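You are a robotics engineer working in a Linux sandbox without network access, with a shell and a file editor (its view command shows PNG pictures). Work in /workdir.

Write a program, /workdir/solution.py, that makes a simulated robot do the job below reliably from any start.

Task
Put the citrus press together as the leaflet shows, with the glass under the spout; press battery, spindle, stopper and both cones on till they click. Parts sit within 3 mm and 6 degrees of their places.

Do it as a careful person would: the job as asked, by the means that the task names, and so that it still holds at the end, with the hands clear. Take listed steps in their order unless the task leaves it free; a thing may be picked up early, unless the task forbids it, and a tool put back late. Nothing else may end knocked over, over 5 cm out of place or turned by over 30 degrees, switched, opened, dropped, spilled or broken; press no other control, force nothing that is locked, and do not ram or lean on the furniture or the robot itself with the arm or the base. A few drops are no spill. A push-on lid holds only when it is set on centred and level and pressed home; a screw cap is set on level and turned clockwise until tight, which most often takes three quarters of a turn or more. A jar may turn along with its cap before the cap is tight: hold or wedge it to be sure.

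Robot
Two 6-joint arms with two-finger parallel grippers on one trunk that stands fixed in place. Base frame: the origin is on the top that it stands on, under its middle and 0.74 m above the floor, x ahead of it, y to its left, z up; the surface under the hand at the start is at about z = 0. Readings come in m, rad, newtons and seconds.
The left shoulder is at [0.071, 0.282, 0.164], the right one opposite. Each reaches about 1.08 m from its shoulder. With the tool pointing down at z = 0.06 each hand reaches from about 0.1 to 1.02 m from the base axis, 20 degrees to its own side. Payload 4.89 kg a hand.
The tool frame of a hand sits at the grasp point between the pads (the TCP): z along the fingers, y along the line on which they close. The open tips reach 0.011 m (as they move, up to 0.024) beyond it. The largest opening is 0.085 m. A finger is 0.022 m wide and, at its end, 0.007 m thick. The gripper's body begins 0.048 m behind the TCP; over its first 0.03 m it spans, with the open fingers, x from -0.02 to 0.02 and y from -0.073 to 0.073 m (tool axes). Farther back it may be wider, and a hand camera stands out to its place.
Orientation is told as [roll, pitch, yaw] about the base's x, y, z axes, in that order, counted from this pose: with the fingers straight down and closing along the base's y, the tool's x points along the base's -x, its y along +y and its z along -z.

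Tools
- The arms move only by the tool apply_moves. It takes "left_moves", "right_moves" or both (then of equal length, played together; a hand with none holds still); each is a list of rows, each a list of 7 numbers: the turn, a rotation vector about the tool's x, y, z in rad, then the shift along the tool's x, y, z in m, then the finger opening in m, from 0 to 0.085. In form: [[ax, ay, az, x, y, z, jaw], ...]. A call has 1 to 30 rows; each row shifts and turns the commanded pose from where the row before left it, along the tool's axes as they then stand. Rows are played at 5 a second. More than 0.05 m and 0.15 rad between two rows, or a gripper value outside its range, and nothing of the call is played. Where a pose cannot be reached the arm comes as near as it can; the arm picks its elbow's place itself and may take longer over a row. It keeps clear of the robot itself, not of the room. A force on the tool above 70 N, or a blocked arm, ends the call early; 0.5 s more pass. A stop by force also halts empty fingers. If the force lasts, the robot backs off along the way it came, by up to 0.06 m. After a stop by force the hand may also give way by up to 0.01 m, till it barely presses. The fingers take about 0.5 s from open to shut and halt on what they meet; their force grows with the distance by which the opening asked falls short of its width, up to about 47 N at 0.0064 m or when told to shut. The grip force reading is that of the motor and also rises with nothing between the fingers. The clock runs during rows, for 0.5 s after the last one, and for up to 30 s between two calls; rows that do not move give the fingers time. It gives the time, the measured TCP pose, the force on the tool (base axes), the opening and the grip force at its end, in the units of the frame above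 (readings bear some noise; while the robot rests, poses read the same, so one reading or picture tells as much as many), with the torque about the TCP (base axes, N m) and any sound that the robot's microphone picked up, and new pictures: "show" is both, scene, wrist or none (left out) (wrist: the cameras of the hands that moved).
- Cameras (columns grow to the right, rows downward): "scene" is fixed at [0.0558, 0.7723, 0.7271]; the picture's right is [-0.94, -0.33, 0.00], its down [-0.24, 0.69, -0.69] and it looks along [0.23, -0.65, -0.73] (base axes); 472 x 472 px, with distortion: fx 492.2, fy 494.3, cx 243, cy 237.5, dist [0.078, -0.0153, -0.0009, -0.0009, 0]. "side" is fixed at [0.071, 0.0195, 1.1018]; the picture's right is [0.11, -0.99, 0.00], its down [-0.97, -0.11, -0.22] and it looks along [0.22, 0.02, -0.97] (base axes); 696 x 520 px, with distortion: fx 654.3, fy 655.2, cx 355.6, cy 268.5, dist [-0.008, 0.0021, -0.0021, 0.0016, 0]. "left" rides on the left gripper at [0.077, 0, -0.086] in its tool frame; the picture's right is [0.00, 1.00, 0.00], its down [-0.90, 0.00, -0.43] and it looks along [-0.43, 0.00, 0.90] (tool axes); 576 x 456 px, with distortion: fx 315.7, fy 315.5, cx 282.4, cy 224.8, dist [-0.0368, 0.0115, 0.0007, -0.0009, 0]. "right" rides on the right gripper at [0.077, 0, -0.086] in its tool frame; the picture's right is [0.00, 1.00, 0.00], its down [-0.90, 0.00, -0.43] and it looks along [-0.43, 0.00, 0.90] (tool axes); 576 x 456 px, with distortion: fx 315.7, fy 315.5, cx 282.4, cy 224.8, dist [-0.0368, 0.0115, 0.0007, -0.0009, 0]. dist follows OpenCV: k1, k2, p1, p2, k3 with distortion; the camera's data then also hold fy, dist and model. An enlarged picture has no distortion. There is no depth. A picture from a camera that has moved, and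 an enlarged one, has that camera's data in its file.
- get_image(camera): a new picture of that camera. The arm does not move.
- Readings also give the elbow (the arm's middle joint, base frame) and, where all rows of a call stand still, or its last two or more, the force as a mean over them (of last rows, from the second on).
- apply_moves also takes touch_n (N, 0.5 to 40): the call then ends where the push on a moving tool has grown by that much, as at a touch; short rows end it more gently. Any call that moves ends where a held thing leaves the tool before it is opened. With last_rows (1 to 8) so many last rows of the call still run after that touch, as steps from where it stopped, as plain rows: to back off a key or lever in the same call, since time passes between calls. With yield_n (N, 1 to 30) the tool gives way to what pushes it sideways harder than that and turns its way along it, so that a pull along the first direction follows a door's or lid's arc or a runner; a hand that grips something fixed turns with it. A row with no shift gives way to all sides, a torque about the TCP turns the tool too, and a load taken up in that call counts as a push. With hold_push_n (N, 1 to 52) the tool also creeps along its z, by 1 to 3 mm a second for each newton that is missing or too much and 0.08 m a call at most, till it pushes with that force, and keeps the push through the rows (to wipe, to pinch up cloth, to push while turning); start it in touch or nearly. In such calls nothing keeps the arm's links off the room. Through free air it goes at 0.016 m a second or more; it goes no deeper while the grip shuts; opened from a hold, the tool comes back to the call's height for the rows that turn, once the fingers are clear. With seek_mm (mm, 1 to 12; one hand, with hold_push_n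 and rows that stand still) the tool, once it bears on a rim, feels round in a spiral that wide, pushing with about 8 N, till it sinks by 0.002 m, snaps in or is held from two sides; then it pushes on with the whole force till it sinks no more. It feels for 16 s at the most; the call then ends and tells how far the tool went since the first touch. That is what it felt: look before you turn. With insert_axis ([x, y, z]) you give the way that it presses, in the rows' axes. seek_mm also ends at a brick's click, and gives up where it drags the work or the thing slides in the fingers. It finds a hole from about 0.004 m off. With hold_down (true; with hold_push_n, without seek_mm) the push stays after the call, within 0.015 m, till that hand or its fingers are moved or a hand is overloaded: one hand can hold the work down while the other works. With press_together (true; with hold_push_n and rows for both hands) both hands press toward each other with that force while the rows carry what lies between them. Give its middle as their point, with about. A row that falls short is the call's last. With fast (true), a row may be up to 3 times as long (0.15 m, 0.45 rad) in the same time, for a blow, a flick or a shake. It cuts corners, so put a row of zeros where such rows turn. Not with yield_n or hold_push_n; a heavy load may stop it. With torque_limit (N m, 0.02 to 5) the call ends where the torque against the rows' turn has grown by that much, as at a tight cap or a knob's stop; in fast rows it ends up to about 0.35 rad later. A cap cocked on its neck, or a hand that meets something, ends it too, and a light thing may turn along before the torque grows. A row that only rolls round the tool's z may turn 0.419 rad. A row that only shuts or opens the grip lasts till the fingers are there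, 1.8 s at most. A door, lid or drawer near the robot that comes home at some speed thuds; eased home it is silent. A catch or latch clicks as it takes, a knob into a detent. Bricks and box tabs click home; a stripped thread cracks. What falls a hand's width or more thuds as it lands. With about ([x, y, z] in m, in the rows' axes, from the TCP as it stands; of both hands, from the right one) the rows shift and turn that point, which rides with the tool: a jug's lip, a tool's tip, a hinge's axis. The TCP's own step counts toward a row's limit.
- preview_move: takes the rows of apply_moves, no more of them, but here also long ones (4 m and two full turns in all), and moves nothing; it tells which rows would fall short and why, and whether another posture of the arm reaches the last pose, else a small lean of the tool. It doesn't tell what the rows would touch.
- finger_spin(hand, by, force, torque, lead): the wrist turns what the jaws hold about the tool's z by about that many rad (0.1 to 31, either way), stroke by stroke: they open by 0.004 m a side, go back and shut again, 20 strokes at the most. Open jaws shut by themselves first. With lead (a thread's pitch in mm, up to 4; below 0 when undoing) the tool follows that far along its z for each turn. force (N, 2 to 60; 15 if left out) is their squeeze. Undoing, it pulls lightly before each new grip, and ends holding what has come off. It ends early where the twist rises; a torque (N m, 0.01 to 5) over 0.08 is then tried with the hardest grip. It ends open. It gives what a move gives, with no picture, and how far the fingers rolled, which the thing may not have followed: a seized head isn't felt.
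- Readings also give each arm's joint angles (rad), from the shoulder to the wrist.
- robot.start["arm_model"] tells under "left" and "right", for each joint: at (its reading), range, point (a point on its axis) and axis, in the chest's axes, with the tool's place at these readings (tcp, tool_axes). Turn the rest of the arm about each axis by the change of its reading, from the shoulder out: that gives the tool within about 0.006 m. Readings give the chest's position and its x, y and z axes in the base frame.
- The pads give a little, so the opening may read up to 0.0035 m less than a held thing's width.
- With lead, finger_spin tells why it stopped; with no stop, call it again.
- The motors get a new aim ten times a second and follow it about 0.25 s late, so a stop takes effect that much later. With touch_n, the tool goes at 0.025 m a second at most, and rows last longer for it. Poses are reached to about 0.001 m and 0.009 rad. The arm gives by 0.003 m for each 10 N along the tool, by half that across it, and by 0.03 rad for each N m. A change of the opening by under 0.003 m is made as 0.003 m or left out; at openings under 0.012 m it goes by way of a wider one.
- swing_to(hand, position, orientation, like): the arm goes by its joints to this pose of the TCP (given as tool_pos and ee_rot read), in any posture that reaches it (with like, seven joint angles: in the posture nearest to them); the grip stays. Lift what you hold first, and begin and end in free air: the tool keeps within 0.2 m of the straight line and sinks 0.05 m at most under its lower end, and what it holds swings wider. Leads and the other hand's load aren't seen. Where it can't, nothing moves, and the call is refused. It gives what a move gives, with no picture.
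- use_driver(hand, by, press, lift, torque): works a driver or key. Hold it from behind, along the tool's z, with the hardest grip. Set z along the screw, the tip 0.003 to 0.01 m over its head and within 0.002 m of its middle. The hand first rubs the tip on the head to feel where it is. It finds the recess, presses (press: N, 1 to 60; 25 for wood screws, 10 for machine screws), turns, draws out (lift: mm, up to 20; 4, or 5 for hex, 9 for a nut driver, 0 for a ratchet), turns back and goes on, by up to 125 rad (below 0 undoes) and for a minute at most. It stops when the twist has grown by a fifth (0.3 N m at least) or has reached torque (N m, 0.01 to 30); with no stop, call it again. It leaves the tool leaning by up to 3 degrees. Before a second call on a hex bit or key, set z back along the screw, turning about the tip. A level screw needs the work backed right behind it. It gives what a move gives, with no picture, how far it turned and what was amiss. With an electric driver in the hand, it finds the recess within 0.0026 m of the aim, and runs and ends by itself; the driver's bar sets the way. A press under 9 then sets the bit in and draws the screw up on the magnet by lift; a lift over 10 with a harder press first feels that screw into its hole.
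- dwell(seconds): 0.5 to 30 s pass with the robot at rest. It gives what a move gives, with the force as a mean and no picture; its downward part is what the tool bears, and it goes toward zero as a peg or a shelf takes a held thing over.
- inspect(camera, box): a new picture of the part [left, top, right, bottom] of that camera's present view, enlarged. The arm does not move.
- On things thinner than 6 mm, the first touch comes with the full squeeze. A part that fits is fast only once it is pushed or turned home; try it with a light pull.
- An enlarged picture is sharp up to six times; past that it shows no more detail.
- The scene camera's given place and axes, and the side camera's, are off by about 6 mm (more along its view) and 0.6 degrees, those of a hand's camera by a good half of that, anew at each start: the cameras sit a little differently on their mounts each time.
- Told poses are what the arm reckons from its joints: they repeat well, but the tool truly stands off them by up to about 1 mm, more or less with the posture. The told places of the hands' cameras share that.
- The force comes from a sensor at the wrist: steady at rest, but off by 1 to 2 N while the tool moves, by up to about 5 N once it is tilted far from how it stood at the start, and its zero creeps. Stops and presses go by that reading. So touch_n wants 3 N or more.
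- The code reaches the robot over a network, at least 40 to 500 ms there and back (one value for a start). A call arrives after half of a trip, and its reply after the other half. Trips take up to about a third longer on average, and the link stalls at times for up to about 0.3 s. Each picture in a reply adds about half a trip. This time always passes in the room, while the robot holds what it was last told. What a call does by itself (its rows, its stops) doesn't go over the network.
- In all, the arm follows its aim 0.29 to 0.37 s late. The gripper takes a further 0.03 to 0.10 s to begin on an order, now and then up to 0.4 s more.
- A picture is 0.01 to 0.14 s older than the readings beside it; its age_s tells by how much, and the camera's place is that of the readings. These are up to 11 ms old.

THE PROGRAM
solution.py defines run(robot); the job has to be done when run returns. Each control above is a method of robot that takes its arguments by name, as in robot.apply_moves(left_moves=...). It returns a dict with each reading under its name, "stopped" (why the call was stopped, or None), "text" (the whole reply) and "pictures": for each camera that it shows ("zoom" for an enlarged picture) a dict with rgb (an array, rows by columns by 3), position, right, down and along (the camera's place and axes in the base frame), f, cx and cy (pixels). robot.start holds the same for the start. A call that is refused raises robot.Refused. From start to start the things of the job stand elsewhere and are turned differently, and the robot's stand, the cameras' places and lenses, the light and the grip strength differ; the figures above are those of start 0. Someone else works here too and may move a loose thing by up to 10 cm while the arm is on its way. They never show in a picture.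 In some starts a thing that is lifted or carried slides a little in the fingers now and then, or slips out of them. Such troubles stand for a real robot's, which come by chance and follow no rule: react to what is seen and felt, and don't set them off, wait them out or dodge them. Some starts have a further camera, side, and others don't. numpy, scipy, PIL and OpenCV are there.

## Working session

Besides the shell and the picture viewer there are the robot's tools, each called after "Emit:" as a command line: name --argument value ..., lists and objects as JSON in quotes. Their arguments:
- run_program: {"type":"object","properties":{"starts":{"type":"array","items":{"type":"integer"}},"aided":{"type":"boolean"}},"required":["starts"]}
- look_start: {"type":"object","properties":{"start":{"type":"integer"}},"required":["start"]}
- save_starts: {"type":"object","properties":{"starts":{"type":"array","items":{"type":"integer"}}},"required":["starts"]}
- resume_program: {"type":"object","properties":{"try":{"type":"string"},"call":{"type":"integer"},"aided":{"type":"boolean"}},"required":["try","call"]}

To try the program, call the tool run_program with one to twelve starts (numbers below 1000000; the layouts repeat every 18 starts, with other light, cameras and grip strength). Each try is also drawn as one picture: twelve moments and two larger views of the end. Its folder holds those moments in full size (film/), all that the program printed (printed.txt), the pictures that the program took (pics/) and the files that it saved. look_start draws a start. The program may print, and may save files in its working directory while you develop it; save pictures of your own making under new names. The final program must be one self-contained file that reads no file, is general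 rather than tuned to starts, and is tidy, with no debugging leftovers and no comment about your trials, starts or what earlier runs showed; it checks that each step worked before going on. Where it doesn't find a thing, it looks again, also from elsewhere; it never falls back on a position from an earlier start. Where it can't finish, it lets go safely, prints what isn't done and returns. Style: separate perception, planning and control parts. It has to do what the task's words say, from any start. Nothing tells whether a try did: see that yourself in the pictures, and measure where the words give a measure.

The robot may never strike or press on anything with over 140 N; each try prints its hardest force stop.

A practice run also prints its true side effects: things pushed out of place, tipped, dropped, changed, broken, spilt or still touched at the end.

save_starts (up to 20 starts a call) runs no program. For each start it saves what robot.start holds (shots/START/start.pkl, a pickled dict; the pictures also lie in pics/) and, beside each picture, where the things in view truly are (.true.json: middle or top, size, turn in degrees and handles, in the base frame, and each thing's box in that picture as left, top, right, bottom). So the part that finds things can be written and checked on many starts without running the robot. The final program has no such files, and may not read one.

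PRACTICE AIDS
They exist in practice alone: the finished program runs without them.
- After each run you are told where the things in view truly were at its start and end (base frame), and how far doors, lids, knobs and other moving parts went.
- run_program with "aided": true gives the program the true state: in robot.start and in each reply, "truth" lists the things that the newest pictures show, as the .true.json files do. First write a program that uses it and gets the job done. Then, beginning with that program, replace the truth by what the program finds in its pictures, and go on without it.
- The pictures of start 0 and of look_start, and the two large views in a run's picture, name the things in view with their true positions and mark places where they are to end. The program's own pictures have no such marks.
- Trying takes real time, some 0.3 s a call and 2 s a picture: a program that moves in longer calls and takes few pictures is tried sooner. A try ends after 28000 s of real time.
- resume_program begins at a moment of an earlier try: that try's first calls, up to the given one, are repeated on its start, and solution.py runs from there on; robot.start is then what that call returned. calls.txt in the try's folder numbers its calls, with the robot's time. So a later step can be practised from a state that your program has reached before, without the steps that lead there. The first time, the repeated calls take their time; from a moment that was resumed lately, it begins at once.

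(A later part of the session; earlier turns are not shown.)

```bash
        local = apply(inv(self.pose @ self.mount.pose), points)
        pixels = local[:, :2] / np.maximum(local[:, 2:], 0.02) * self.lens["f"] + [self.lens["cx"], self.lens["cy"]]
        low, high = np.clip([pixels.min(0) - 22, pixels.max(0) + 22], 0, self.picture_size)
        return self.picture(low, high, [(finger_shape(self.opening), self.pose)] * fingers_masked)
'''
s=s.replace('''        self.jaw, self.load = JAW_MAX, None
''','''        self.picture_size = np.array(self.lens["rgb"].shape[1::-1], float)
        self.jaw, self.load = JAW_MAX, None
''')
s=s.replace("# Control: one arm with its gripper and its camera","# Control: the arms with their grippers and cameras")
s+='''

class Rig:
    """Both arms, and their moves through free air. One works while the other is parked."""

    def __init__(self, robot, world):
        self.planner = Planner(world, robot.start)
        self.arms = {hand: Arm(robot, hand, self.planner.chains[hand]) for hand in HANDS}

    @property
    def loaded(self):
        """The arm that holds a part, or None."""
        return next((arm for arm in self.arms.values() if arm.load), None)

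    def go(self, arm, goal):
        other = self.arms[other_hand(arm.hand)]
        posture = arm.chain.inverse(goal)[0]
        route = None if np.isnan(posture[0]) else self.planner.route(
            arm.hand, arm.joints, posture, arm.opening, arm.load, other.joints)
        if route is None:
            raise Setback("there is no free way for the arm")
        stop = arm.follow(route, goal)
        if stop:
            raise Setback(stop)

    def unfold(self):
        """Take both arms from where they start, high over the table, to their parking places."""
        for arm in self.arms.values():
            arm.line(shifted(arm.pose, 0.1 * Z))
        for arm in self.arms.values():
            arm.follow([PARKED], arm.chain.forward(PARKED)[0])

    def park(self, arm):
        if effort(arm.joints, PARKED) > 0.1:
            self.go(arm, arm.chain.forward(PARKED)[0])

    def take_turn(self, hand):
        self.park(self.arms[other_hand(hand)])
        return self.arms[hand]
'''
open('s5_control.py','w').write(s)
E
rm s6_job.py
cat > s6_scout.py <<'E'


# ======================================================================================
# Looking round: where to take pictures, and what they tell of the table
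# ======================================================================================

# Where the left camera looks for an overview: y of the target, azimuth, elevation, distance.
STATIONS = ((0.26, 180, 85, 0.48), (0.26, 105, 73, 0.47), (0.26, 265, 62, 0.47), (0.26, 180, 106, 0.48),
            (0.0, 180, 80, 0.48), (0.0, 92, 60, 0.47))
SEARCH_ORDER = ("small cone", "large cone", "battery", "seal ring", "stopper", "collector", "sieve", "drip dish",
                "dust cover", "spindle", "glass")


class Scout:
    def __init__(self, rig, world):
        self.rig, self.world = rig, world
        self.surveys = 0

    def overview(self, hand):
        """Wide pictures of one half of the table and its middle, from other places each time."""
        arm, side, views = self.rig.take_turn(hand), 1 if hand == "left" else -1, []
        if not arm.load:
            arm.jaw = JAW_MAX
        veer, nearer = ((0, 0), (25, 0.05), (-25, 0.08))[self.surveys % 3]
        for y, azimuth, elevation, distance in STATIONS:
            target = np.array([0.32, y if side > 0 or not y else -y - 0.07, 0])
            tool = looking_at(target, side * math.radians(azimuth + veer), math.radians(elevation), distance - nearer)
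            if self.rig.planner.posture_slack(hand, tool, self.world.obstacles())[1][0] > 0:
                self.rig.go(arm, tool)
                views.append(arm.look_wide())
                if not arm.mount.anchored and not arm.load:
                    arm.mount.anchor(arm.look(apply(arm.pose, PAD_EDGES.points), fingers_masked=False))
        if not self.surveys:
            arm.mount.align(views)
        return views

    def survey(self):
        """Look over the whole table and bring all that is known of it up to date."""
        world = self.world
        views = [view for hand in HANDS for view in self.overview(hand)]
        keep(views, "survey")  # DEV
        self.surveys += 1
        base = Fit(frame(), 0.0) if world.base is None else fit(BASE, world.base, views, LEVEL, world.hiders(BASE))
        if base.score < 1.5 * SURE:
            base = max(base, find_base(views), key=lambda f: f.score)
        log("base", base.score, where(base.pose))  # DEV
        if base.score < SURE:
            raise Setback("the base isn't to be seen")
        world.base = base.pose
        world.boards = find_boards(views, world.press())
        world.leaflet = find_leaflet(views, world.press())
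        world.right_end = min([world.right_end] + [board[1, 3] - 0.36 for board in world.boards])
        earlier, world.loose = world.loose, {}
        for name, pose in earlier.items():
            found = settle(PART[name], pose, views, world.hiders())
            if found.score > 1.25 * SURE:
                world.loose[name] = found.pose
        held = self.rig.loaded.load.part.name if self.rig.loaded else None
        for name in SEARCH_ORDER:
            if name == "spindle":
                world.sockets = []
                world.sockets = find_sockets(views, world.hiders(), world.boards)
            if name != held and name not in world.loose and name not in world.fitted:
                found = find_part(PART[name], views, world.hiders())
                log(name, found.score, where(found.pose))  # DEV
                if found.score > 0.7 * SURE:
                    world.loose[name] = found.pose
        world.current = True

    def examine(self, arm, shape, pose, count=2, distance=0.19):
        """Close pictures of a shape from different sides."""
        views = []
        for tool in self.rig.planner.viewpoints(arm.hand, arm.joints, shape, pose, count, distance + shape.radius / 2,
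                                                arm.opening, self.world.hiders(shape)):
            self.rig.go(arm, tool)
            views.append(arm.look(apply(pose, shape.points)))
        return views

    def search(self, arm, part, place):
        """Look for a part round the place where it last was, and on the press. Tells whether it was found."""
        world, reach = self.world, 0.14
        patch = Shape(cylinder(reach / MM, 0, 40))
        views = self.examine(arm, patch, frame([*place[:2], 0]), 3, 0.26)
        found = find_part(part, views, world.hiders(), around(place, reach + 0.02))
        if found.score < 1.25 * SURE and np.linalg.norm(world.base[:2, 3] - place[:2]) < reach:
            found = max(found, self.on_the_press(part, views), key=lambda f: f.score)
        log("search", found.score, where(found.pose))  # DEV
        snap(views, [(part.shape, found.pose)], part.name + " search")  # DEV
        if found.score > SURE:
            world.loose[part.name] = found.pose
        return found.score > SURE

    def on_the_press(self, part, views):
        """The best guess at a part that has fallen into its seat, or onto the press."""
        world, hiders = self.world, self.world.hiders()
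        seat = seat_pose(part, world.base)
        fits = [fit(part.shape, shifted(seat, share * part.entry * MM * Z), views, ASKEW, hiders) for share in (0, 0.5, 1)]
        tops = [PART[name].seat[2] + 3 for name in ("collector", "sieve") if name in world.fitted]
        floors = [((0, 0, max(tops + [100])), 0.06), ((100, 0, 21 if "glass" in world.fitted else 14), 0.035)]
        for middle, reach in floors:
            middle = apply(world.base, np.array(middle) * MM)
            fits.append(find_part(part, views, hiders, around(middle, reach), middle[2]))
        return max(fits, key=lambda f: f.score)

    def follow_base(self, views, hiders=()):
        """Measure the base anew in pictures that show some of it."""
        world = self.world
        found = refit(BASE, world.base, views, freedom((1.5, 1.5, 1), (0, 0, 0.7)), freedom((6, 6, 1), (0, 0, 4)),
                      [*world.hiders(BASE), *hiders])
        log("base", found.score, found.count, change(world.base, found.pose))  # DEV
        if found.count > 20 and found.score < 0.7 * SURE:
            world.current = False
            raise Setback("the base isn't where it was")
        world.base = found.pose

    def follow_load(self, arm, view):
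        """Measure anew how the part lies in the fingers."""
        load, axes = arm.load, view.tool[:3, :3]
        found = refit(load.shape, view.tool @ load.in_tool, [view], freedom((1, 0.6, 0.7), (1, 2, 1), axes),
                      freedom((5, 1, 5), (3, 10, 4), axes))
        log("in hand", found.score, found.count, change(load.in_tool, inv(view.tool) @ found.pose))  # DEV
        if found.score > 0.7 * SURE:
            load.in_tool = inv(view.tool) @ found.pose
        elif load.part.soft or not arm.grips(load.transfer.grip):
            snap([view], [(load.shape, found.pose)], "lost")  # DEV
            arm.load = None
            raise Setback("it is no longer in the hand")

    def seat(self, part, views, hiders):
        """The part's seat, centred on the part that takes it as the views show that."""
        world = self.world
        self.follow_base(views, hiders)
        seat = seat_pose(part, world.base)
        if part.onto == "base":
            return seat
        taker = PART[part.onto]
        found = fit(taker.shape, world.base @ world.fitted[taker.name], views, freedom((1, 1, 0.5), (0, 0, 1)),
                    [*world.hiders(taker.shape), *hiders])
        log(taker.name, found.score, found.count, change(world.base @ world.fitted[taker.name], found.pose))  # DEV
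        if found.score > SURE:
            seat[:2, 3] = apply(found.pose, (np.array(part.seat) - taker.seat) * MM)[:2]
        return seat

    def check_fitted(self, arm, part):
        """Measure how a part sits on the press. Tells whether it is there at all."""
        world = self.world
        seat = frame(np.array(part.seat) * MM)
        shown = Shape(cylinder(max(part.shape.radius / MM, 45), 0, part.height / MM), clear=(0,))
        views = self.examine(arm, shown, world.base @ seat)
        self.follow_base(views)
        hiders = world.hiders(part.shape)
        found = refit(part.shape, world.base @ world.fitted[part.name], views, freedom((1, 1, 2), (1, 1, 2)),
                      freedom((4, 4, 6), (7, 7, 5)), hiders)
        world.fitted[part.name] = inv(world.base) @ found.pose
        log("seated", found.score, where(world.fitted[part.name]))  # DEV
        snap(views, [(part.shape, found.pose), (BASE, world.base)], part.name + " seated")  # DEV
        return found.score > 0.8 * SURE
E
cat > s7_job.py <<'E'


# ======================================================================================
# The job
# ======================================================================================

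MOST_SETBACKS = 9                       # for one part


class Job:
    def __init__(self, robot):
        self.world = World()
        self.rig = Rig(robot, self.world)
        self.scout = Scout(self.rig, self.world)
        self.done = []
        self.last_seen = None           # the arm that last had the part in view, and the part's place
        self.misses = 0                 # how often the part has failed to go in

    def grasp_planner(self, part):
        return GraspPlanner(self.rig.planner, part)

    # ---- taking a part

    def lose_sight(self, arm, part):
        self.last_seen = arm, self.world.loose.pop(part.name)[:3, 3]
        return Setback("it isn't where it was")

    def plan_closely(self, part):
        """Look at a loose part from nearby, with the hand that is to take it, and plan the transfer."""
        world = self.world
        transfer = self.grasp_planner(part).plan(world.loose[part.name])
        arm = self.rig.take_turn(transfer.hand if transfer else HANDS[int(world.loose[part.name][1, 3] < 0)])
        arm.jaw = JAW_MAX
        views = self.scout.examine(arm, part.shape, world.loose[part.name])
        found = settle(part, world.loose[part.name], views, world.hiders(part.shape))
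        log("close look", found.score, where(found.pose), change(world.loose[part.name], found.pose))  # DEV
        snap(views, [(part.shape, found.pose)], part.name + " look")  # DEV
        if found.score < SURE:
            raise self.lose_sight(arm, part)
        world.loose[part.name] = found.pose
        planner = self.grasp_planner(part)
        transfer = planner.plan(found.pose, [arm.hand]) or planner.plan(found.pose, [other_hand(arm.hand)])
        if transfer is None:
            raise Setback("there is no way to take it")
        log("plan", show_transfer(transfer))  # DEV
        return transfer

    def pick(self, part):
        world, transfer = self.world, self.plan_closely(part)
        arm, pose, grip = self.rig.take_turn(transfer.hand), world.loose[part.name], transfer.grip
        arm.jaw = transfer.opening
        self.rig.go(arm, backed(transfer.pick, APPROACH))
        view = arm.look(apply(pose, part.shape.points))
        check = fit(part.shape, pose, [view], freedom((1, 1, 0.3), (0, 0, 1)), world.hiders(part.shape))
        log("pre-grasp", check.score, change(pose, check.pose))  # DEV
        snap([view], [(part.shape, check.pose)], part.name + " pre")  # DEV
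        if check.score < 0.7 * SURE:
            raise self.lose_sight(arm, part)
        grasp = check.pose @ inv(pose) @ transfer.pick
        if arm.feel(grasp) and gap(arm.pose, grasp)[0] > 3 * MM:
            arm.line(backed(grasp, APPROACH), 0.012)
            raise Setback("the fingers met something")
        arm.set_jaw((grip.width - grip.squeeze) * MM)
        if not part.soft and not arm.grips(grip):
            arm.set_jaw(transfer.opening)
            arm.line(backed(grasp, APPROACH), 0.012)
            raise Setback("the fingers didn't close on it")
        planned, in_tool, shape = inv(transfer.pick) @ pose, inv(arm.pose) @ check.pose, part.shape
        in_tool = shifted(in_tool, (planned - in_tool)[1, 3] * Y)
        if part.soft:
            shape = Shape(Oval(shape.solids[0], arm.opening / MM / grip.width), tints=shape.tints)
            in_tool = in_tool @ frame(axes=rot((heading(in_tool[1, :3]) - np.pi / 2) * Z))
        arm.load = Load(part, shape, in_tool, transfer, planned)
        self.last_seen = arm, world.loose.pop(part.name)[:3, 3]
        stop = arm.line(shifted(arm.aim, LIFT * Z), 0.012)
        if stop:
            raise Setback(stop)

    # ---- bringing it on

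    def bring(self, arm):
        """Take a held part to its seat or to a rest, by a new plan if the old one no longer holds."""
        load = arm.load
        if not load.as_planned:
            transfer = self.grasp_planner(load.part).onward(load, seat_allowed=self.misses % 3 < 2)
            if transfer is None:
                self.put_back(arm)
                raise Setback("there is no way on with this grasp")
            log("new plan", show_transfer(transfer))  # DEV
            load.transfer, load.planned = transfer, load.in_tool
        try:
            self.insert(arm) if load.transfer.rest is None else self.put_down(arm)
        except Setback:
            load.planned = None
            self.last_seen = arm, apply(arm.pose, load.in_tool[:3, 3])
            raise

    def look_at_load(self, arm, *more):
        """A picture of the held part and of more points; it tells anew how the part lies in the fingers."""
        view = arm.look(np.concatenate([apply(arm.pose @ arm.load.in_tool, arm.load.shape.points), *more]))
        if arm.load is None:
            raise Setback("it is no longer in the hand")
        self.scout.follow_load(arm, view)
        return view

    def tool_for(self, arm, seat):
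        """The tool pose, turned least from the present one, that has the held part in its seat."""
        part, held = arm.load.part, arm.pose @ arm.load.in_tool
        if part.turns_over and held[2, 2] < 0:
            held = held @ frame(part.height * Z, DOWN)
        if part.symmetry:
            goal = min(alike_poses(part, seat), key=lambda pose: gap(pose, held)[1])
        else:
            goal = frame(seat[:3, 3], rot(turn_between(held[:3, 2], seat[:3, 2])) @ held[:3, :3])
        return goal @ inv(held) @ arm.pose

    def insert(self, arm):
        world, load, part = self.world, arm.load, arm.load.part
        high, hover, clear = way_in(part, world.base)
        self.rig.go(arm, raised(load.transfer.place, high))
        above, views = arm.aim, []
        try:
            for offset in (hover, clear):
                views.append(self.look_at_load(arm, apply(seat_pose(part, world.base), part.shape.points * [1, 1, 0]),
                                               apply(world.base, BASE.solids[2].corners())))
                loads = [(load.shape, view.tool @ load.in_tool) for view in views]
                seat = self.scout.seat(part, views, loads)
                snap(views[-1:], world.press() + loads[-1:], part.name + " hover")  # DEV
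                if not load.as_planned:
                    raise Setback("it has slid in the fingers")
                goal = self.tool_for(arm, seat)
                if arm.feel(raised(goal, offset)):
                    raise Setback("it met something on its way in")
            self.lower(arm, part, goal)
        except Setback:
            arm.line(shifted(arm.aim, max(above[2, 3] - arm.aim[2, 3] - 0.03, 0) * Z), 0.01)
            arm.line(above, 0.015)
            raise
        world.fitted[part.name] = inv(world.base) @ seat
        if part.clicks and arm.heard_click:
            self.done.append(part.name)
        self.let_go(arm)

    def lower(self, arm, part, goal):
        """From just over its seat, feel the held part in; press it if it is to click."""
        def height():
            return (arm.pose[2, 3] - goal[2, 3]) / MM

        arm.heard_click, caught = False, max(2.0, part.entry / 2)
        arm.feel(raised(goal, (part.entry + 0.3 if part.soft else -8) * MM * Z), 6, 3 * MM)
        log("touch at", (arm.pose - goal)[:3, 3] / MM, "force", arm.force)  # DEV
        if arm.load and not part.soft and height() > caught:
            arm.push_down(20 if part.clicks else 9, seek_mm=min(4 + 2 * self.misses, 8))
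            log("seek at", (arm.pose - goal)[:3, 3] / MM, arm.heard_click)  # DEV
            if height() > caught and not arm.heard_click:
                self.misses += 1
                raise Setback("it doesn't go in")
        for force in (15, 25, 34) if part.clicks else ():
            if arm.load and not arm.heard_click and height() > -3:
                arm.feel(shifted(arm.aim, -(height() + 5 + 0.35 * force) * MM * Z), force, 2 * MM)
                log("press", force, "at", (arm.pose - goal)[:3, 3] / MM, "force", arm.force, arm.heard_click)  # DEV
        if arm.load is None and not arm.heard_click:
            raise Setback("it is no longer in the hand")

    def let_go(self, arm):
        release = arm.load.transfer.grip.release if arm.load else arm.opening + 8 * MM
        arm.load = None
        arm.set_jaw(release)
        arm.line(backed(arm.aim, APPROACH), 0.012)

    def set_down(self, arm, goal):
        """Lower the held part from above to the tool pose goal, till it bears, and leave it there."""
        load = arm.load
        arm.line(raised(goal, 0.012 * Z), 0.015)
        arm.feel(raised(goal, -(1 if load.part.soft else 5) * MM * Z), 4, 2 * MM)
        log("down at", (arm.pose - goal)[:3, 3] / MM, "force", arm.force)  # DEV
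        self.world.loose[load.part.name] = arm.pose @ load.in_tool
        self.misses += self.misses % 3 == 2
        self.let_go(arm)

    def put_down(self, arm):
        load = arm.load
        self.rig.go(arm, raised(load.transfer.place, LIFT * Z))
        view = self.look_at_load(arm)
        snap([view], [(load.shape, view.tool @ load.in_tool)], load.part.name + " held")  # DEV
        if not load.as_planned:
            raise Setback("it has slid in the fingers")
        self.set_down(arm, self.tool_for(arm, load.transfer.rest))

    def put_back(self, arm):
        """Leave the held part where it was taken from."""
        pick = arm.load.transfer.pick
        self.rig.go(arm, raised(pick, LIFT * Z))
        self.set_down(arm, pick)

    # ---- making sure of it

    def press_home(self, part):
        """Press a part that stands in its seat with the shut fingertips. Tells whether it clicked."""
        pose = self.world.base @ self.world.fitted[part.name]
        plan = self.grasp_planner(part).pressing(apply(pose, part.height * Z))
        if plan is None:
            raise Setback("there is no way to press it")
        arm, tool = self.rig.take_turn(plan[0]), plan[1]
        arm.jaw = 0.0
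        self.rig.go(arm, raised(tool, APPROACH * Z))
        arm.rest()
        arm.heard_click = False
        if arm.feel(raised(tool, -0.012 * Z), 6, 3 * MM):
            for force in (32, 42, 52):
                if not arm.heard_click:
                    arm.push_down(force)
                    log("fingertips", force, "at", (arm.pose - tool)[:3, 3] / MM, arm.force, arm.heard_click)  # DEV
        arm.line(raised(tool, APPROACH * Z), 0.012)
        return arm.heard_click

    def secure(self, part):
        """See that a part that was left on the press sits right, or else have it taken off again."""
        world, arm = self.world, self.last_seen[0]
        arm = self.rig.take_turn(arm.hand)
        if not self.scout.check_fitted(arm, part):
            self.last_seen = arm, (world.base @ world.fitted.pop(part.name))[:3, 3]
            raise Setback("it isn't in its seat")
        aside, up, angle = misplacement(part, world.fitted[part.name])
        if part.clicks and aside < 3 * MM and up < part.entry * MM / 2 and angle < 8:
            if not self.press_home(part):
                raise Setback("it doesn't click")
        elif aside > 2.3 * MM or abs(up) > 3 * MM or angle > 4:
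            world.loose[part.name] = world.base @ world.fitted.pop(part.name)
            raise Setback("it sits askew")
        self.done.append(part.name)

    # ---- the order of things

    def find(self, part):
        arm, place = self.last_seen or (None, None)
        self.last_seen = None
        if arm is None or not self.scout.search(self.rig.take_turn(arm.hand), part, place):
            self.world.current = False
            raise Setback("it isn't to be seen")

    def step(self, part):
        if not self.world.current:
            self.scout.survey()
        elif self.rig.loaded:
            self.bring(self.rig.take_turn(self.rig.loaded.hand))
        elif part.name in self.world.fitted:
            self.secure(part)
        elif part.name in self.world.loose:
            self.pick(part)
        else:
            self.find(part)

    def assemble(self, part):
        """Bring one part on. Tells whether that worked."""
        log("=====", part.name)  # DEV
        setbacks = 0
        for _ in range(5 * MOST_SETBACKS):
            if part.name in self.done or setbacks > MOST_SETBACKS:
                break
            try:
                checkpoint(self)  # DEV
                self.step(part)
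            except Setback as setback:
                print(f"{part.name}: {str(setback)[:90]}")
                log("SETBACK", setback)  # DEV
                setbacks += 1
        self.last_seen, self.misses = None, 0
        return part.name in self.done

    def withdraw(self):
        """Leave the hands empty and clear of the press."""
        for arm in sorted(self.rig.arms.values(), key=lambda arm: arm.load is None):
            try:
                if arm.load:
                    self.put_back(arm)
                self.rig.park(arm)
            except Setback as setback:
                print(f"The {arm.hand} arm stays where it is: {setback}")


def run(robot):
    robot = Counting(robot)  # DEV
    job = Job(robot)
    if not restore(job):  # DEV
        job.rig.unfold()
    for part in PARTS:
        if not job.assemble(part):
            break
    job.withdraw()
    missing = [part.name for part in PARTS if part.name not in job.done]
    print("Not put on: " + ", ".join(missing) if missing else "The press is put together.")
    finish_dev(job)  # DEV
E
python3 - <<'E'
s=open('/workdir/dev/s4_planning.py').read()
s=s.replace('''        self.base = None
        self.loose''','''        self.current = False            # whether all this may still be trusted
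        self.base = None
        self.loose''')
open('/workdir/dev/s4_planning.py','w').write(s)
s=open('/workdir/dev/s7_job.py').read()
s=s.replace('''    if not restore(job):  # DEV
        job.rig.unfold()
''','''    restore(job)  # DEV
    job.rig.unfold()
''')
open('/workdir/dev/s7_job.py','w').write(s)
E
cat > dev.py <<'E'


import pickle, os, time as _time
np.set_printoptions(precision=2, suppress=True, linewidth=170)
_LOG = open("log.txt", "w", buffering=1); _TR = open("trace.txt", "w", buffering=1); _N = [0, 0, 0.0]; _T0 = _time.time()
_KEPT = open("kept.pkl", "wb"); _CK = open("states.pkl", "wb"); _RESUME = None  # RESUME
class Counting:
    def __init__(s, robot):
        s.robot = robot; s.start = robot.start; s.Refused = robot.Refused
        if _RESUME:
            s.saved = next(st for st in reversed(unpickle(_RESUME[0] + "/states.pkl")) if st["call"] == _RESUME[1])
            s.start = {**s.saved["start"], **{k: v for k, v in robot.start.items() if k != "pictures"}}; _N[1] = _RESUME[1]
            if "left_tool_pos" not in robot.start: s.start.update(s.saved["reply"])
    def __getattr__(s, k):
        def call(**a):
            r = getattr(s.robot, k)(**a); _N[1] += 1
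            if "left_tool_pos" in r: s.reply = {k: v for k, v in r.items() if k.startswith(("left_", "right_"))}
            return r
        return call
def unpickle(f):
    out = []
    with open(f, "rb") as h:
        try:
            while True: out.append(pickle.load(h))
        except (EOFError, pickle.UnpicklingError): return out
def checkpoint(job):
    robot = job.rig.arms["left"].robot; arms = {}
    for h, a in job.rig.arms.items():
        l = a.load
        arms[h] = dict(mount=a.mount.pose, anchored=a.mount.anchored, jaw=a.jaw, aim=a.aim, load=l and dict(
            name=l.part.name, share=l.shape.solids[0].scale[1] if l.part.soft else None, in_tool=l.in_tool, planned=l.planned,
            transfer={**l.transfer.__dict__, "grip": l.part.grips.index(l.transfer.grip)}))
    start = {k: v for k, v in robot.start.items() if k != "pictures"}
    start["pictures"] = {h: {**robot.start["pictures"][h], "rgb": np.zeros(robot.start["pictures"][h]["rgb"].shape[:2] + (0,))} for h in HANDS}
    pickle.dump(dict(call=_N[1], start=start, reply=getattr(robot, "reply", {}), world=job.world.__dict__, arms=arms, done=job.done, surveys=job.scout.surveys,
                     last=job.last_seen and (job.last_seen[0].hand, job.last_seen[1])), _CK); _CK.flush(); log("@")
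def restore(job):
    if not _RESUME: return
    st = job.rig.arms["left"].robot.saved; job.world.__dict__.update(st["world"]); job.done = st["done"]; job.scout.surveys = st["surveys"]
    job.last_seen = st["last"] and (job.rig.arms[st["last"][0]], st["last"][1]); job.rig.unfold = lambda: None
    for h, d in st["arms"].items():
        a = job.rig.arms[h]; a.mount.pose, a.mount.anchored, a.jaw, a.aim = d["mount"], d["anchored"], d["jaw"], d["aim"]; l = d["load"]
        if l:
            p = PART[l["name"]]; shape = Shape(Oval(p.shape.solids[0], l["share"]), tints=p.shape.tints) if l["share"] else p.shape
            a.load = Load(p, shape, l["in_tool"], Transfer(**{**l["transfer"], "grip": p.grips[l["transfer"]["grip"]]}), l["planned"])
    if len(_RESUME) > 2:
        globals()["PARTS"] = PARTS[:[p.name for p in PARTS].index(_RESUME[2]) + 1]
def log(*a):
    print("%4d %5.0f" % (_N[1], _N[2]), *["%.2f" % x if isinstance(x, (float, np.floating)) else x for x in a], file=_LOG)
def trace(arm, rows, options, reply):
    _N[2] = reply["time"]
    extra = {k: v for k, v in reply.items() if not k.startswith(("left", "right", "chest", "stopped ")) and k not in ("text", "pictures", "time") and v is not None}
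    if "stopped" in extra: extra["stopped"] = extra["stopped"].replace("the force on the tool changed by as much as was asked; the commanded pose now lies on the row's line, as far along as the tool got", "touch")
    print(_N[1], arm.hand, len(rows), {k: v for k, v in options.items() if k != "insert_axis"}, "jaw %.1f open %.1f grip %.0f" % (arm.jaw / MM, arm.opening / MM, reply[arm.hand + "_grip_force"]),
          "pos", arm.pose[:3, 3] / MM, "err", (arm.pose - arm.aim)[:3, 3] / MM, "F", arm.force, extra or "", file=_TR)
def where(p): return "%s tilt %.1f yaw %.1f" % ((p[:3, 3] / MM).round(1), np.degrees(angle_between(p[:3, 2], Z)), np.degrees(heading(p[:3, 0])))
def change(a, b): return "d%s r%s" % (((b - a)[:3, 3] / MM).round(1), np.degrees(rotvec(b[:3, :3] @ a[:3, :3].T)).round(1))
def show_transfer(t): return "%s %.1f w%d open %.0f tilt %.0f/%.0f %s" % (t.hand, t.cost, t.grip.width, t.opening / MM, np.degrees(np.arccos(min(1, -t.pick[2, 2]))), np.degrees(np.arccos(min(1, -t.place[2, 2]))), "seat" if t.rest is None else "rest " + where(t.rest))
def keep(views, label, things=()):
    pickle.dump(dict(label=label, call=_N[1], things=[(next((p.name for p in PART.values() if p.shape is s), "base" if s is BASE else "?"), T) for s, T in things],
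                     views=[dict(png=cv2.imencode(".png", v.rgb)[1], f=v.focal, c=v.centre, mount=v.mount.pose, tool=v.tool, open=cv2.imencode(".png", v.open_area)[1]) for v in views]), _KEPT); _KEPT.flush()
def snap(views, things, label):
    keep(views, label, things)
    for v in views:
        im = v.rgb.copy(); im[v.open_area == 0] = im[v.open_area == 0] * 0.8 + [30, 0, 30]
        for sh, T in things:
            for p in v.outline(sh, T, max(0.0012, sh.radius / 35), [t for t in things if t[0] is not sh]).pixels:
                cv2.circle(im, (int(p[0] * 8), int(p[1] * 8)), 6, (0, 255, 0), -1, cv2.LINE_AA, 3)
        _N[0] += 1; cv2.imwrite("v%03d_%d_%s.jpg" % (_N[0], _N[1], label.replace(" ", "_")), im[::-1, ::-1, ::-1])
def finish_dev(job):
    log("real time", _time.time() - _T0)
E
cat > build.sh <<'E'
#!/bin/bash
# build.sh: dev build; build.sh RUN CALL [last part]: dev build for resuming; FINAL=1 build.sh: without the DEV lines
cd /workdir/dev
if [ -n "$FINAL" ]; then cat s[1-9]*_*.py | grep -v '# DEV$' > ../solution.py; else cat s[1-9]*_*.py dev.py > ../solution.py; fi
if [ -n "$1" ]; then d=$(ls -d /workdir/runs/*$1* | head -1); sed -i "s|_RESUME = None  # RESUME|_RESUME = ('$d', $2${3:+, '$3'})|" ../solution.py; fi
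python3 -m py_compile ../solution.py && wc -l ../solution.py; rm -rf ../__pycache__
E
python3 - <<'E'
s=open('/workdir/dev/load.py').read()
s=s.replace("v=View(d['p'],mounts[d['h']],d['T'],d['jaw']);","v=View(d['p'],mounts[d['h']],d['T'],[(finger_shape(d['jaw']),d['T'])]);")
a=s.index('def kept');b=s.index('def where')
s=s[:a]+'''def unpickle(f):
    out=[]
    with open(f,'rb') as h:
        try:
            while True: out.append(pickle.load(h))
        except (EOFError,pickle.UnpicklingError): return out
def rundir(run): return sorted(glob.glob(f'/workdir/runs/*{run}*'))[0]
def kept(run,label='',calls=(0,9999)):
    K=[k for k in unpickle(rundir(run)+'/kept.pkl') if label in k['label'] and calls[0]<=k['call']<=calls[1]]
    for k in K:
        V=[]
        for d in k['views']:
            m=Mount();m.pose=d['mount']
            V.append(View(dict(rgb=cv2.imdecode(d['png'],1),f=d['f'],cx=d['c'][0],cy=d['c'][1]),m,d['tool'],[]));V[-1].open_area=cv2.imdecode(d['open'],0)
        k['views']=V
    return K
def state(run,call):
    st=[s for s in unpickle(rundir(run)+'/states.pkl') if s['call']<=call][-1];w=World();w.__dict__.update(st['world']);return w,Planner(w,st['start']),st
'''+s[b:]
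open('/workdir/dev/load.py','w').write(s)
E
./build.sh; python3 -m pyflakes ../solution.py 2>&1 | head; ./r t2.py 20 24 2>&1 | tail
```

```text
2173 ../solution.py
python3.13: No module named pyflakes
20 bat r4.5 19/70 |dri l3.3 8/8 |spi l7.4 6/5>l6.5 25/70 (15s)|sea l2.5 23/0 |
24 dri l4.9 4/15 |spi l5.2 26/70 (6s)|sea l5.4 9/15>r2.0 0/0 |
```

Emit:
run_program --starts '[38,42,44]'

```text
start 38: the program ran to its end; ended at 653 s after 261 calls; force stops 0; side effects: none; picture: runs/014_start38/film.png
truly, at the start (base frame, m): citrus press base middle [0.303, -0.091, 0.053], turned -92.0 degrees; drip dish middle [0.249, -0.386, 0.015], turned -171.0 degrees; juice glass middle [0.357, -0.493, 0.044], turned -9.0 degrees; seal ring middle [0.207, 0.077, 0.012], turned -97.0 degrees; juice collector middle [0.378, 0.137, 0.025], turned 179.0 degrees; pulp sieve middle [0.384, 0.276, 0.022], turned -91.0 degrees; dust cover middle [0.402, -0.291, 0.039], turned -90.0 degrees; battery middle [0.453, -0.47, 0.018], turned -47.0 degrees; drive spindle middle [0.261, 0.17, 0.016], turned 95.0 degrees; spout stopper middle [0.285, 0.254, 0.02], turned 92.0 degrees; small cone middle [0.261, -0.305, 0.027], turned 85.0 degrees; large cone middle [0.359, -0.406, 0.032], turned -24.0 degrees; citrus press leaflet middle [0.595, -0.113, 0.133], turned -94.0 degrees; citrus press parts board middle [0.34, -0.377, 0.004], turned -90.0 degrees; citrus press parts board middle [0.338, 0.193, 0.011], turned -91.0 degrees
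truly, at the end (base frame, m): citrus press base middle [0.303, -0.091, 0.053], turned -92.0 degrees; drip dish middle [0.3, -0.17, 0.019], turned 72.0 degrees; juice glass middle [0.3, -0.169, 0.051], turned 88.0 degrees; seal ring middle [0.208, 0.077, 0.012], turned -97.0 degrees; juice collector middle [0.379, 0.137, 0.025], turned 179.0 degrees; pulp sieve middle [0.385, 0.275, 0.022], turned -91.0 degrees; dust cover middle [0.402, -0.291, 0.039], turned -90.0 degrees; battery middle [0.306, 0.007, 0.048], turned 88.0 degrees; drive spindle middle [0.26, 0.157, 0.016], turned -127.0 degrees; spout stopper middle [0.286, 0.253, 0.02], turned 92.0 degrees; small cone middle [0.261, -0.305, 0.027], turned 85.0 degrees; large cone middle [0.359, -0.406, 0.032], turned -24.0 degrees
spindle: the fingers didn't close on it
spindle: it isn't where it was
spindle: the fingers didn't close on it
spindle: it isn't where it was
spindle: the fingers didn't close on it
spindle: it isn't where it was
spindle: the fingers didn't close on it
spindle: it isn't where it was
spindle: the fingers didn't close on it
spindle: it isn't where it was
Not put on: spindle, seal ring, collector, stopper, sieve, small cone, large cone, dust cover

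start 42: the program ran to its end; ended at 773 s after 425 calls; force stops 0; side effects: none; picture: runs/014_start42/film.png
truly, at the start (base frame, m): citrus press base middle [0.289, 0.019, 0.053], turned 157.0 degrees; drip dish middle [0.211, -0.3, 0.014], turned -163.0 degrees; juice glass middle [0.396, -0.386, 0.044], turned -47.0 degrees; seal ring middle [0.211, 0.224, 0.01], turned 0.0 degrees; juice collector middle [0.381, 0.291, 0.025], turned -176.0 degrees; pulp sieve middle [0.297, 0.415, 0.022], turned -176.0 degrees; dust cover middle [0.402, -0.191, 0.039], turned -90.0 degrees; battery middle [0.21, -0.193, 0.017], turned 180.0 degrees; drive spindle middle [0.283, 0.315, 0.016], turned 32.0 degrees; spout stopper middle [0.388, 0.156, 0.012], turned -3.0 degrees; small cone middle [0.225, -0.394, 0.027], turned -94.0 degrees; large cone middle [0.304, -0.301, 0.032], turned 174.0 degrees; citrus press leaflet middle [0.598, 0.1, 0.133], turned -88.0 degrees; citrus press parts board middle [0.34, -0.277, 0.004], turned -90.0 degrees; citrus press parts board middle [0.336, 0.343, 0.011], turned -86.0 degrees
truly, at the end (base frame, m): citrus press base middle [0.289, 0.019, 0.053], turned 157.0 degrees; drip dish middle [0.216, 0.05, 0.019], turned -51.0 degrees; juice glass middle [0.215, 0.05, 0.051], turned -20.0 degrees; seal ring middle [0.307, 0.013, 0.108], turned -2.0 degrees; juice collector middle [0.381, 0.291, 0.025], turned -176.0 degrees; pulp sieve middle [0.297, 0.415, 0.022], turned -176.0 degrees; dust cover middle [0.402, -0.191, 0.039], turned -90.0 degrees; battery middle [0.379, -0.018, 0.047], turned -22.0 degrees; drive spindle middle [0.309, 0.011, 0.119], turned 40.0 degrees; spout stopper middle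 [0.388, 0.156, 0.012], turned -3.0 degrees; small cone middle [0.225, -0.394, 0.027], turned -93.0 degrees; large cone middle [0.304, -0.301, 0.032], turned 174.0 degrees
drip dish: the fingers met something
drip dish: the fingers met something
seal ring: it isn't where it was
seal ring: it is no longer in the hand
seal ring: it isn't to be seen
seal ring: it is no longer in the hand
seal ring: it is no longer in the hand
seal ring: stopped in row 5 (right hand): the held thing left the tool; the commanded pose is now the
seal ring: it met something on its way in
seal ring: stopped in row 5 (left hand): the held thing left the tool; the commanded pose is now the 
seal ring: stopped in row 5 (right hand): the held thing left the tool; the commanded pose is now the
seal ring: it has slid in the fingers
Not put on: seal ring, collector, stopper, sieve, small cone, large cone, dust cover

start 44: the program ran to its end; ended at 518 s after 251 calls; force stops 0; side effects: none; picture: runs/014_start44/film.png
truly, at the start (base frame, m): citrus press base middle [0.311, 0.065, 0.053], turned -90.0 degrees; drip dish middle [0.268, -0.252, 0.015], turned -90.0 degrees; juice glass middle [0.462, -0.337, 0.044], turned 169.0 degrees; seal ring middle [0.234, 0.41, 0.013], turned 98.0 degrees; juice collector middle [0.378, 0.302, 0.025], turned 179.0 degrees; pulp sieve middle [0.446, 0.465, 0.022], turned 143.0 degrees; dust cover middle [0.402, -0.141, 0.039], turned -90.0 degrees; battery middle [0.221, -0.337, 0.018], turned -143.0 degrees; drive spindle middle [0.246, 0.479, 0.016], turned -87.0 degrees; spout stopper middle [0.431, 0.178, 0.012], turned -124.0 degrees; small cone middle [0.222, -0.144, 0.027], turned -110.0 degrees; large cone middle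 [0.365, -0.242, 0.032], turned -90.0 degrees; citrus press leaflet middle [0.59, -0.007, 0.133], turned -89.0 degrees; citrus press parts board middle [0.337, 0.358, 0.011], turned -91.0 degrees
truly, at the end (base frame, m): citrus press base middle [0.311, 0.065, 0.053], turned -90.0 degrees; drip dish middle [0.312, -0.014, 0.019], turned -11.0 degrees; juice glass middle [0.311, -0.014, 0.051], turned -120.0 degrees; seal ring middle [0.311, 0.086, 0.105], turned -19.0 degrees; juice collector middle [0.378, 0.302, 0.025], turned 179.0 degrees; pulp sieve middle [0.446, 0.465, 0.022], turned 143.0 degrees; dust cover middle [0.402, -0.141, 0.039], turned -90.0 degrees; battery middle [0.311, 0.162, 0.047], turned 90.0 degrees; drive spindle middle [0.311, 0.086, 0.119], turned -44.0 degrees; spout stopper middle [0.431, 0.178, 0.012], turned -124.0 degrees; small cone middle [0.222, -0.144, 0.027], turned -110.0 degrees; large cone middle [0.365, -0.242, 0.032], turned -90.0 degrees
drip dish: it isn't where it was
seal ring: it has slid in the fingers
seal ring: it is no longer in the hand
seal ring: there is no way to take it
seal ring: there is no way to take it
seal ring: there is no way to take it
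seal ring: there is no way to take it
seal ring: there is no way to take it
seal ring: there is no way to take it
seal ring: there is no way to take it
seal ring: there is no way to take it
Not put on: seal ring, collector, stopper, sieve, small cone, large cone, dust cover
```

```bash
cd /workdir/runs; grep -v '@' 014_start38/log.txt | sed -n '1,200p' | awk '/===== spindle/{f=1} f' | head -24 | cut -c1-170; grep -n "jaw 0.0" 014_start38/trace.txt | head -3 | cut -c1-200;  echo; grep -v '@' 014_start44/log.txt | awk '/===== seal/{f=1} f' | head -24| cut -c1-170
```

```text
 128   272 ===== spindle
 135   299 close look 0.56 [290.  158.1  20. ] tilt 96.0 yaw -35.6 d[ 0.4 -0.1  0.9] r[-0.1  0.   0.2]
 135   299 plan left 7.4 w10 open 25 tilt 6/6 rest [308.2 471.8  11.3] tilt 96.0 yaw -135.0
 138   315 pre-grasp 0.56 d[ 0.2  0.1 -0. ] r[-0.   0.   0.5]
 142   323 SETBACK the fingers didn't close on it
 148   343 close look 0.16 [288.8 157.8  21.8] tilt 96.0 yaw -32.9 d[-1.2 -0.3  1.8] r[ 0.7 -0.4 -4.9]
 148   343 SETBACK it isn't where it was
 157   357 search 0.46 [286.1 149.   19.4] tilt 96.0 yaw -31.5
 163   376 close look 0.72 [285.7 148.9  20.2] tilt 96.0 yaw -31.3 d[-0.4 -0.1  0.8] r[ 0.1 -0.  -0.4]
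 163   376 plan left 7.3 w10 open 25 tilt 6/6 rest [308.2 471.8  11.3] tilt 96.0 yaw -135.0
 166   391 pre-grasp 0.55 d[ 0.6 -0.2  0. ] r[ 0.  -0.   0.4]
 170   400 SETBACK the fingers didn't close on it
 176   419 close look 0.21 [288.4 155.7  21.2] tilt 96.0 yaw -40.0 d[2.6 6.8 1. ] r[-1.7  0.8  8.4]
 176   419 SETBACK it isn't where it was
 185   435 search 0.51 [293.5 163.6  19.6] tilt 96.0 yaw -12.3
 191   456 close look 0.67 [293.6 162.9  19.9] tilt 96.0 yaw -12.3 d[ 0.2 -0.7  0.3] r[ 0.  -0.  -0.2]
 191   456 plan left 7.4 w10 open 25 tilt 6/6 rest [308.2 471.8  11.3] tilt 96.0 yaw -135.0
 194   469 pre-grasp 0.54 d[ 0.4 -0.2  0. ] r[0.  0.  0.2]
 198   478 SETBACK the fingers didn't close on it
 204   498 close look 0.17 [287.6 156.4  17.5] tilt 96.0 yaw -25.9 d[-6.  -6.4 -2.4] r[-0.4  0.2 -9. ]
 204   498 SETBACK it isn't where it was
 213   510 search 0.51 [287.3 145.8  19.2] tilt 96.0 yaw -1.8
 219   530 close look 0.71 [287.1 145.7  20. ] tilt 96.0 yaw -1.8 d[-0.2 -0.1  0.8] r[-0.   0.   0.1]
 219   530 plan left 7.3 w10 open 25 tilt 6/6 rest [308.2 471.8  11.3] tilt 96.0 yaw -135.0
104:140 left 2 {} jaw 0.0 open 0.0 grip 27 pos [242.4 177.5  42.2] err [-0.48 -0.41  3.74] F [-2.9  0.6 11.6] 
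124:168 left 2 {} jaw 0.0 open 0.0 grip 26 pos [241.  172.3  42.2] err [ 0.12 -0.16  3.45] F [-1.7  0.5  9.5] 
144:196 left 2 {} jaw 0.0 open 0.0 grip 26 pos [245.6 179.1  42.1] err [-0.13 -0.69  3.66] F [-2.3  0.2 11.9] 

 166   313 ===== seal ring
 172   327 close look 0.75 [234.5 410.    8.6] tilt 0.0 yaw -0.0 d[ 0.5 -0.2  0.4] r[-0. -0. -0.]
 172   327 plan right 3.5 w38 open 53 tilt 8/8 seat
 175   336 pre-grasp 0.68 d[-0.7 -0.1  0.3] r[-0. -0.  0.]
 181   347 in hand 0.55 166 d[1.7 0.  0.5] r[-1.3 -0.5 -1.4]
 181   347 base 0.67 139 d[-1.4  1.2  0.6] r[0.  0.  0.3]
 184   351 in hand 0.26 175 d[12.6  0.1 -0. ] r[0.5 6.  0. ]
 184   351 base 0.66 232 d[ 0.  -0.1  0. ] r[ 0.  0. -0.]
 186   354 SETBACK it has slid in the fingers
 186   354 new plan right 0.4 w38 open 53 tilt 8/13 seat
 189   356 in hand 0.01 174 d[-0.3  0.  -0.1] r[-0.  0. -0.]
 191   358 SETBACK it is no longer in the hand
 201   376 search 0.73 [311.5  85.8 100.4] tilt 0.8 yaw -90.0
 208   394 close look 0.75 [310.4  85.9  98.4] tilt 0.0 yaw -90.0 d[-1.   0.1 -2. ] r[ 0.7 -0.2 -0. ]
 208   394 SETBACK there is no way to take it
 214   411 close look 0.75 [310.4  85.9  98.5] tilt 0.0 yaw -90.0 d[-0.  -0.   0.1] r[-0.  0. -0.]
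 214   411 SETBACK there is no way to take it
 220   427 close look 0.74 [310.6  85.8  98.6] tilt 0.0 yaw -90.0 d[ 0.1 -0.1  0. ] r[-0. -0. -0.]
 220   427 SETBACK there is no way to take it
 226   443 close look 0.75 [310.4  85.9  98.3] tilt 0.0 yaw -90.0 d[-0.2  0.  -0.2] r[-0.  0. -0.]
 226   443 SETBACK there is no way to take it
 232   460 close look 0.74 [310.6  85.8  98.6] tilt 0.0 yaw -90.0 d[ 0.2 -0.   0.3] r[ 0.  0. -0.]
 232   460 SETBACK there is no way to take it
 238   477 close look 0.75 [310.3  85.8  98.6] tilt 0.0 yaw -90.0 d[-0.2  0.  -0. ] r[ 0. -0. -0.]
```

```bash
cd /workdir/runs; grep -v '@' 014_start42/log.txt | awk '/===== seal/{f=1} f' | head -70| cut -c1-150; tail -qn1 014*/log.txt
```

```text
 171   344 ===== seal ring
 177   355 close look 0.70 [212.9 224.    4.3] tilt 17.6 yaw -0.1 d[ 0.1  0.2 -1.2] r[-0.1  1.4 -0. ]
 177   355 plan left 5.2 w38 open 53 tilt 9/16 rest [250. 230.   8.] tilt 0.0 yaw 75.0
 180   360 pre-grasp 0.00 d[0.3 0.1 0. ] r[ 0.  0. -0.]
 180   360 SETBACK it isn't where it was
 189   373 search 0.70 [149.2 197.6  -2.2] tilt 0.0 yaw -0.0
 195   383 close look 0.71 [149.6 198.4  -2.4] tilt 0.0 yaw -0.0 d[ 0.3  0.8 -0.2] r[-0.  0. -0.]
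 195   383 plan left 3.6 w38 open 53 tilt 8/8 seat
 198   386 pre-grasp 0.70 d[-0.4 -0.4  0.5] r[ 0.  0. -0.]
 204   397 in hand 0.01 169 d[0.1 0.  0.1] r[-0.   0.5 -0. ]
 206   399 SETBACK it is no longer in the hand
 215   411 search 0.10 [391.9 166.3   4.1] tilt 7.0 yaw 0.1
 215   411 SETBACK it isn't to be seen
 252   470 base 0.57 [308.4  11.4  -0.2] tilt 0.0 yaw 157.2
 252   470 seal ring 0.67 [148.8 198.2  -1.1] tilt 0.0 yaw 0.0
 259   490 close look 0.72 [148.2 197.9  -1.9] tilt 0.0 yaw -0.0 d[-0.6 -0.3 -0.7] r[-0. -0. -0.]
 259   490 plan left 3.6 w38 open 53 tilt 8/8 seat
 262   496 pre-grasp 0.75 d[0.2 0.7 0.3] r[ 0. -0. -0.]
 268   507 in hand 0.01 168 d[ 0.2 -0.1  0.1] r[-0.   0.5 -0. ]
 270   509 SETBACK it is no longer in the hand
 279   520 search 0.57 [133.8 156.9   6.6] tilt 0.0 yaw -0.0
 285   530 close look 0.64 [125.8 160.9  -1.2] tilt 0.0 yaw 0.0 d[-8.   4.1 -7.8] r[0. 0. 0.]
 285   530 plan left 2.3 w38 open 53 tilt 0/0 seat
 288   534 pre-grasp 0.64 d[-1.2  0.2  0.2] r[ 0. -0. -0.]
 294   543 in hand 0.61 168 d[-0.1 -0.  -0. ] r[ 0.1 -2.   0. ]
 294   543 base 0.74 134 d[-0.5  0.6 -0.3] r[0.  0.  0.5]
 297   548 in hand 0.15 193 d[ 0.8  0.1 -0. ] r[-0.   1.3  0.1]
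 299   551 SETBACK it is no longer in the hand
 308   562 search 0.64 [309.5  12.8 101.4] tilt 9.9 yaw 157.6
 315   581 close look 0.66 [309.7  12.7 104.3] tilt 11.6 yaw 157.5 d[ 0.2 -0.1  2.8] r[-1.6  0.7  0. ]
 315   581 plan right 2.0 w38 open 53 tilt 12/0 seat
 318   588 pre-grasp 0.64 d[ 0.3  0.2 -0. ] r[0.  0.  0.1]
 321   594 SETBACK stopped in row 5 (right hand): the held thing left the tool; the commanded pose is now the measured one
 330   605 search 0.63 [305.9   9.6 104.1] tilt 12.1 yaw 157.1
 336   616 close look 0.66 [306.3   9.8 105. ] tilt 13.4 yaw 156.9 d[0.4 0.2 0.9] r[-0.3 -1.6 -0.1]
 336   616 plan right 2.1 w38 open 53 tilt 13/0 seat
 339   620 pre-grasp 0.62 d[-0.4 -0.1 -0.2] r[0.  0.  0.1]
 345   628 in hand 0.22 123 d[1.4 0.2 0.9] r[-0.1  3.   0. ]
 345   628 base 0.70 149 d[ 1.2 -0.8  1.1] r[ 0.   0.  -0.4]
 348   632 SETBACK it met something on its way in
 357   644 search 0.64 [307.9  13.6 104.1] tilt 11.8 yaw 0.5
 364   661 close look 0.65 [307.   13.6 101.6] tilt 11.5 yaw 0.2 d[-0.9  0.  -2.5] r[-0.5  2.2 -0.3]
 364   661 plan left 2.4 w38 open 53 tilt 12/0 seat
 367   666 pre-grasp 0.52 d[ 0.8 -0.1  0.3] r[ 0.  -0.   0.1]
 370   672 SETBACK stopped in row 5 (left hand): the held thing left the tool; the commanded pose is now the measured one
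 379   684 search 0.68 [307.8   9.8 100.8] tilt 9.6 yaw 157.0
 386   701 close look 0.66 [308.1   9.9 103.8] tilt 10.2 yaw 156.9 d[0.3 0.1 3. ] r[-0.3 -1.  -0.1]
 386   701 plan right 2.1 w38 open 53 tilt 10/0 seat
 389   708 pre-grasp 0.64 d[0.3 0.4 0.1] r[0.  0.  0.2]
 392   714 SETBACK stopped in row 5 (right hand): the held thing left the tool; the commanded pose is now the measured one
 401   727 search 0.62 [309.2   9.7 104.1] tilt 11.4 yaw 0.3
 408   745 close look 0.62 [308.2  10.4 101.5] tilt 10.8 yaw 0.4 d[-1.   0.7 -2.5] r[-1.   1.3  0.2]
 408   745 plan left 2.3 w38 open 53 tilt 11/0 seat
 411   751 pre-grasp 0.58 d[0.4 0.3 0.3] r[-0.  -0.  -0.2]
 417   760 in hand 0.30 136 d[-1.9  2.8  8.2] r[-2.1 -7.7 -0.2]
 417   760 base 0.72 132 d[-1.2  1.1 -0.7] r[0.  0.  0.1]
 419   762 SETBACK it has slid in the fingers
 422   767 down at [-0.18  0.55  7.93] force [-0.3 -0.2  0.4]
 425   773 real time 615.50
 261   653 real time 609.06
 425   773 real time 615.50
 251   518 real time 478.39
```

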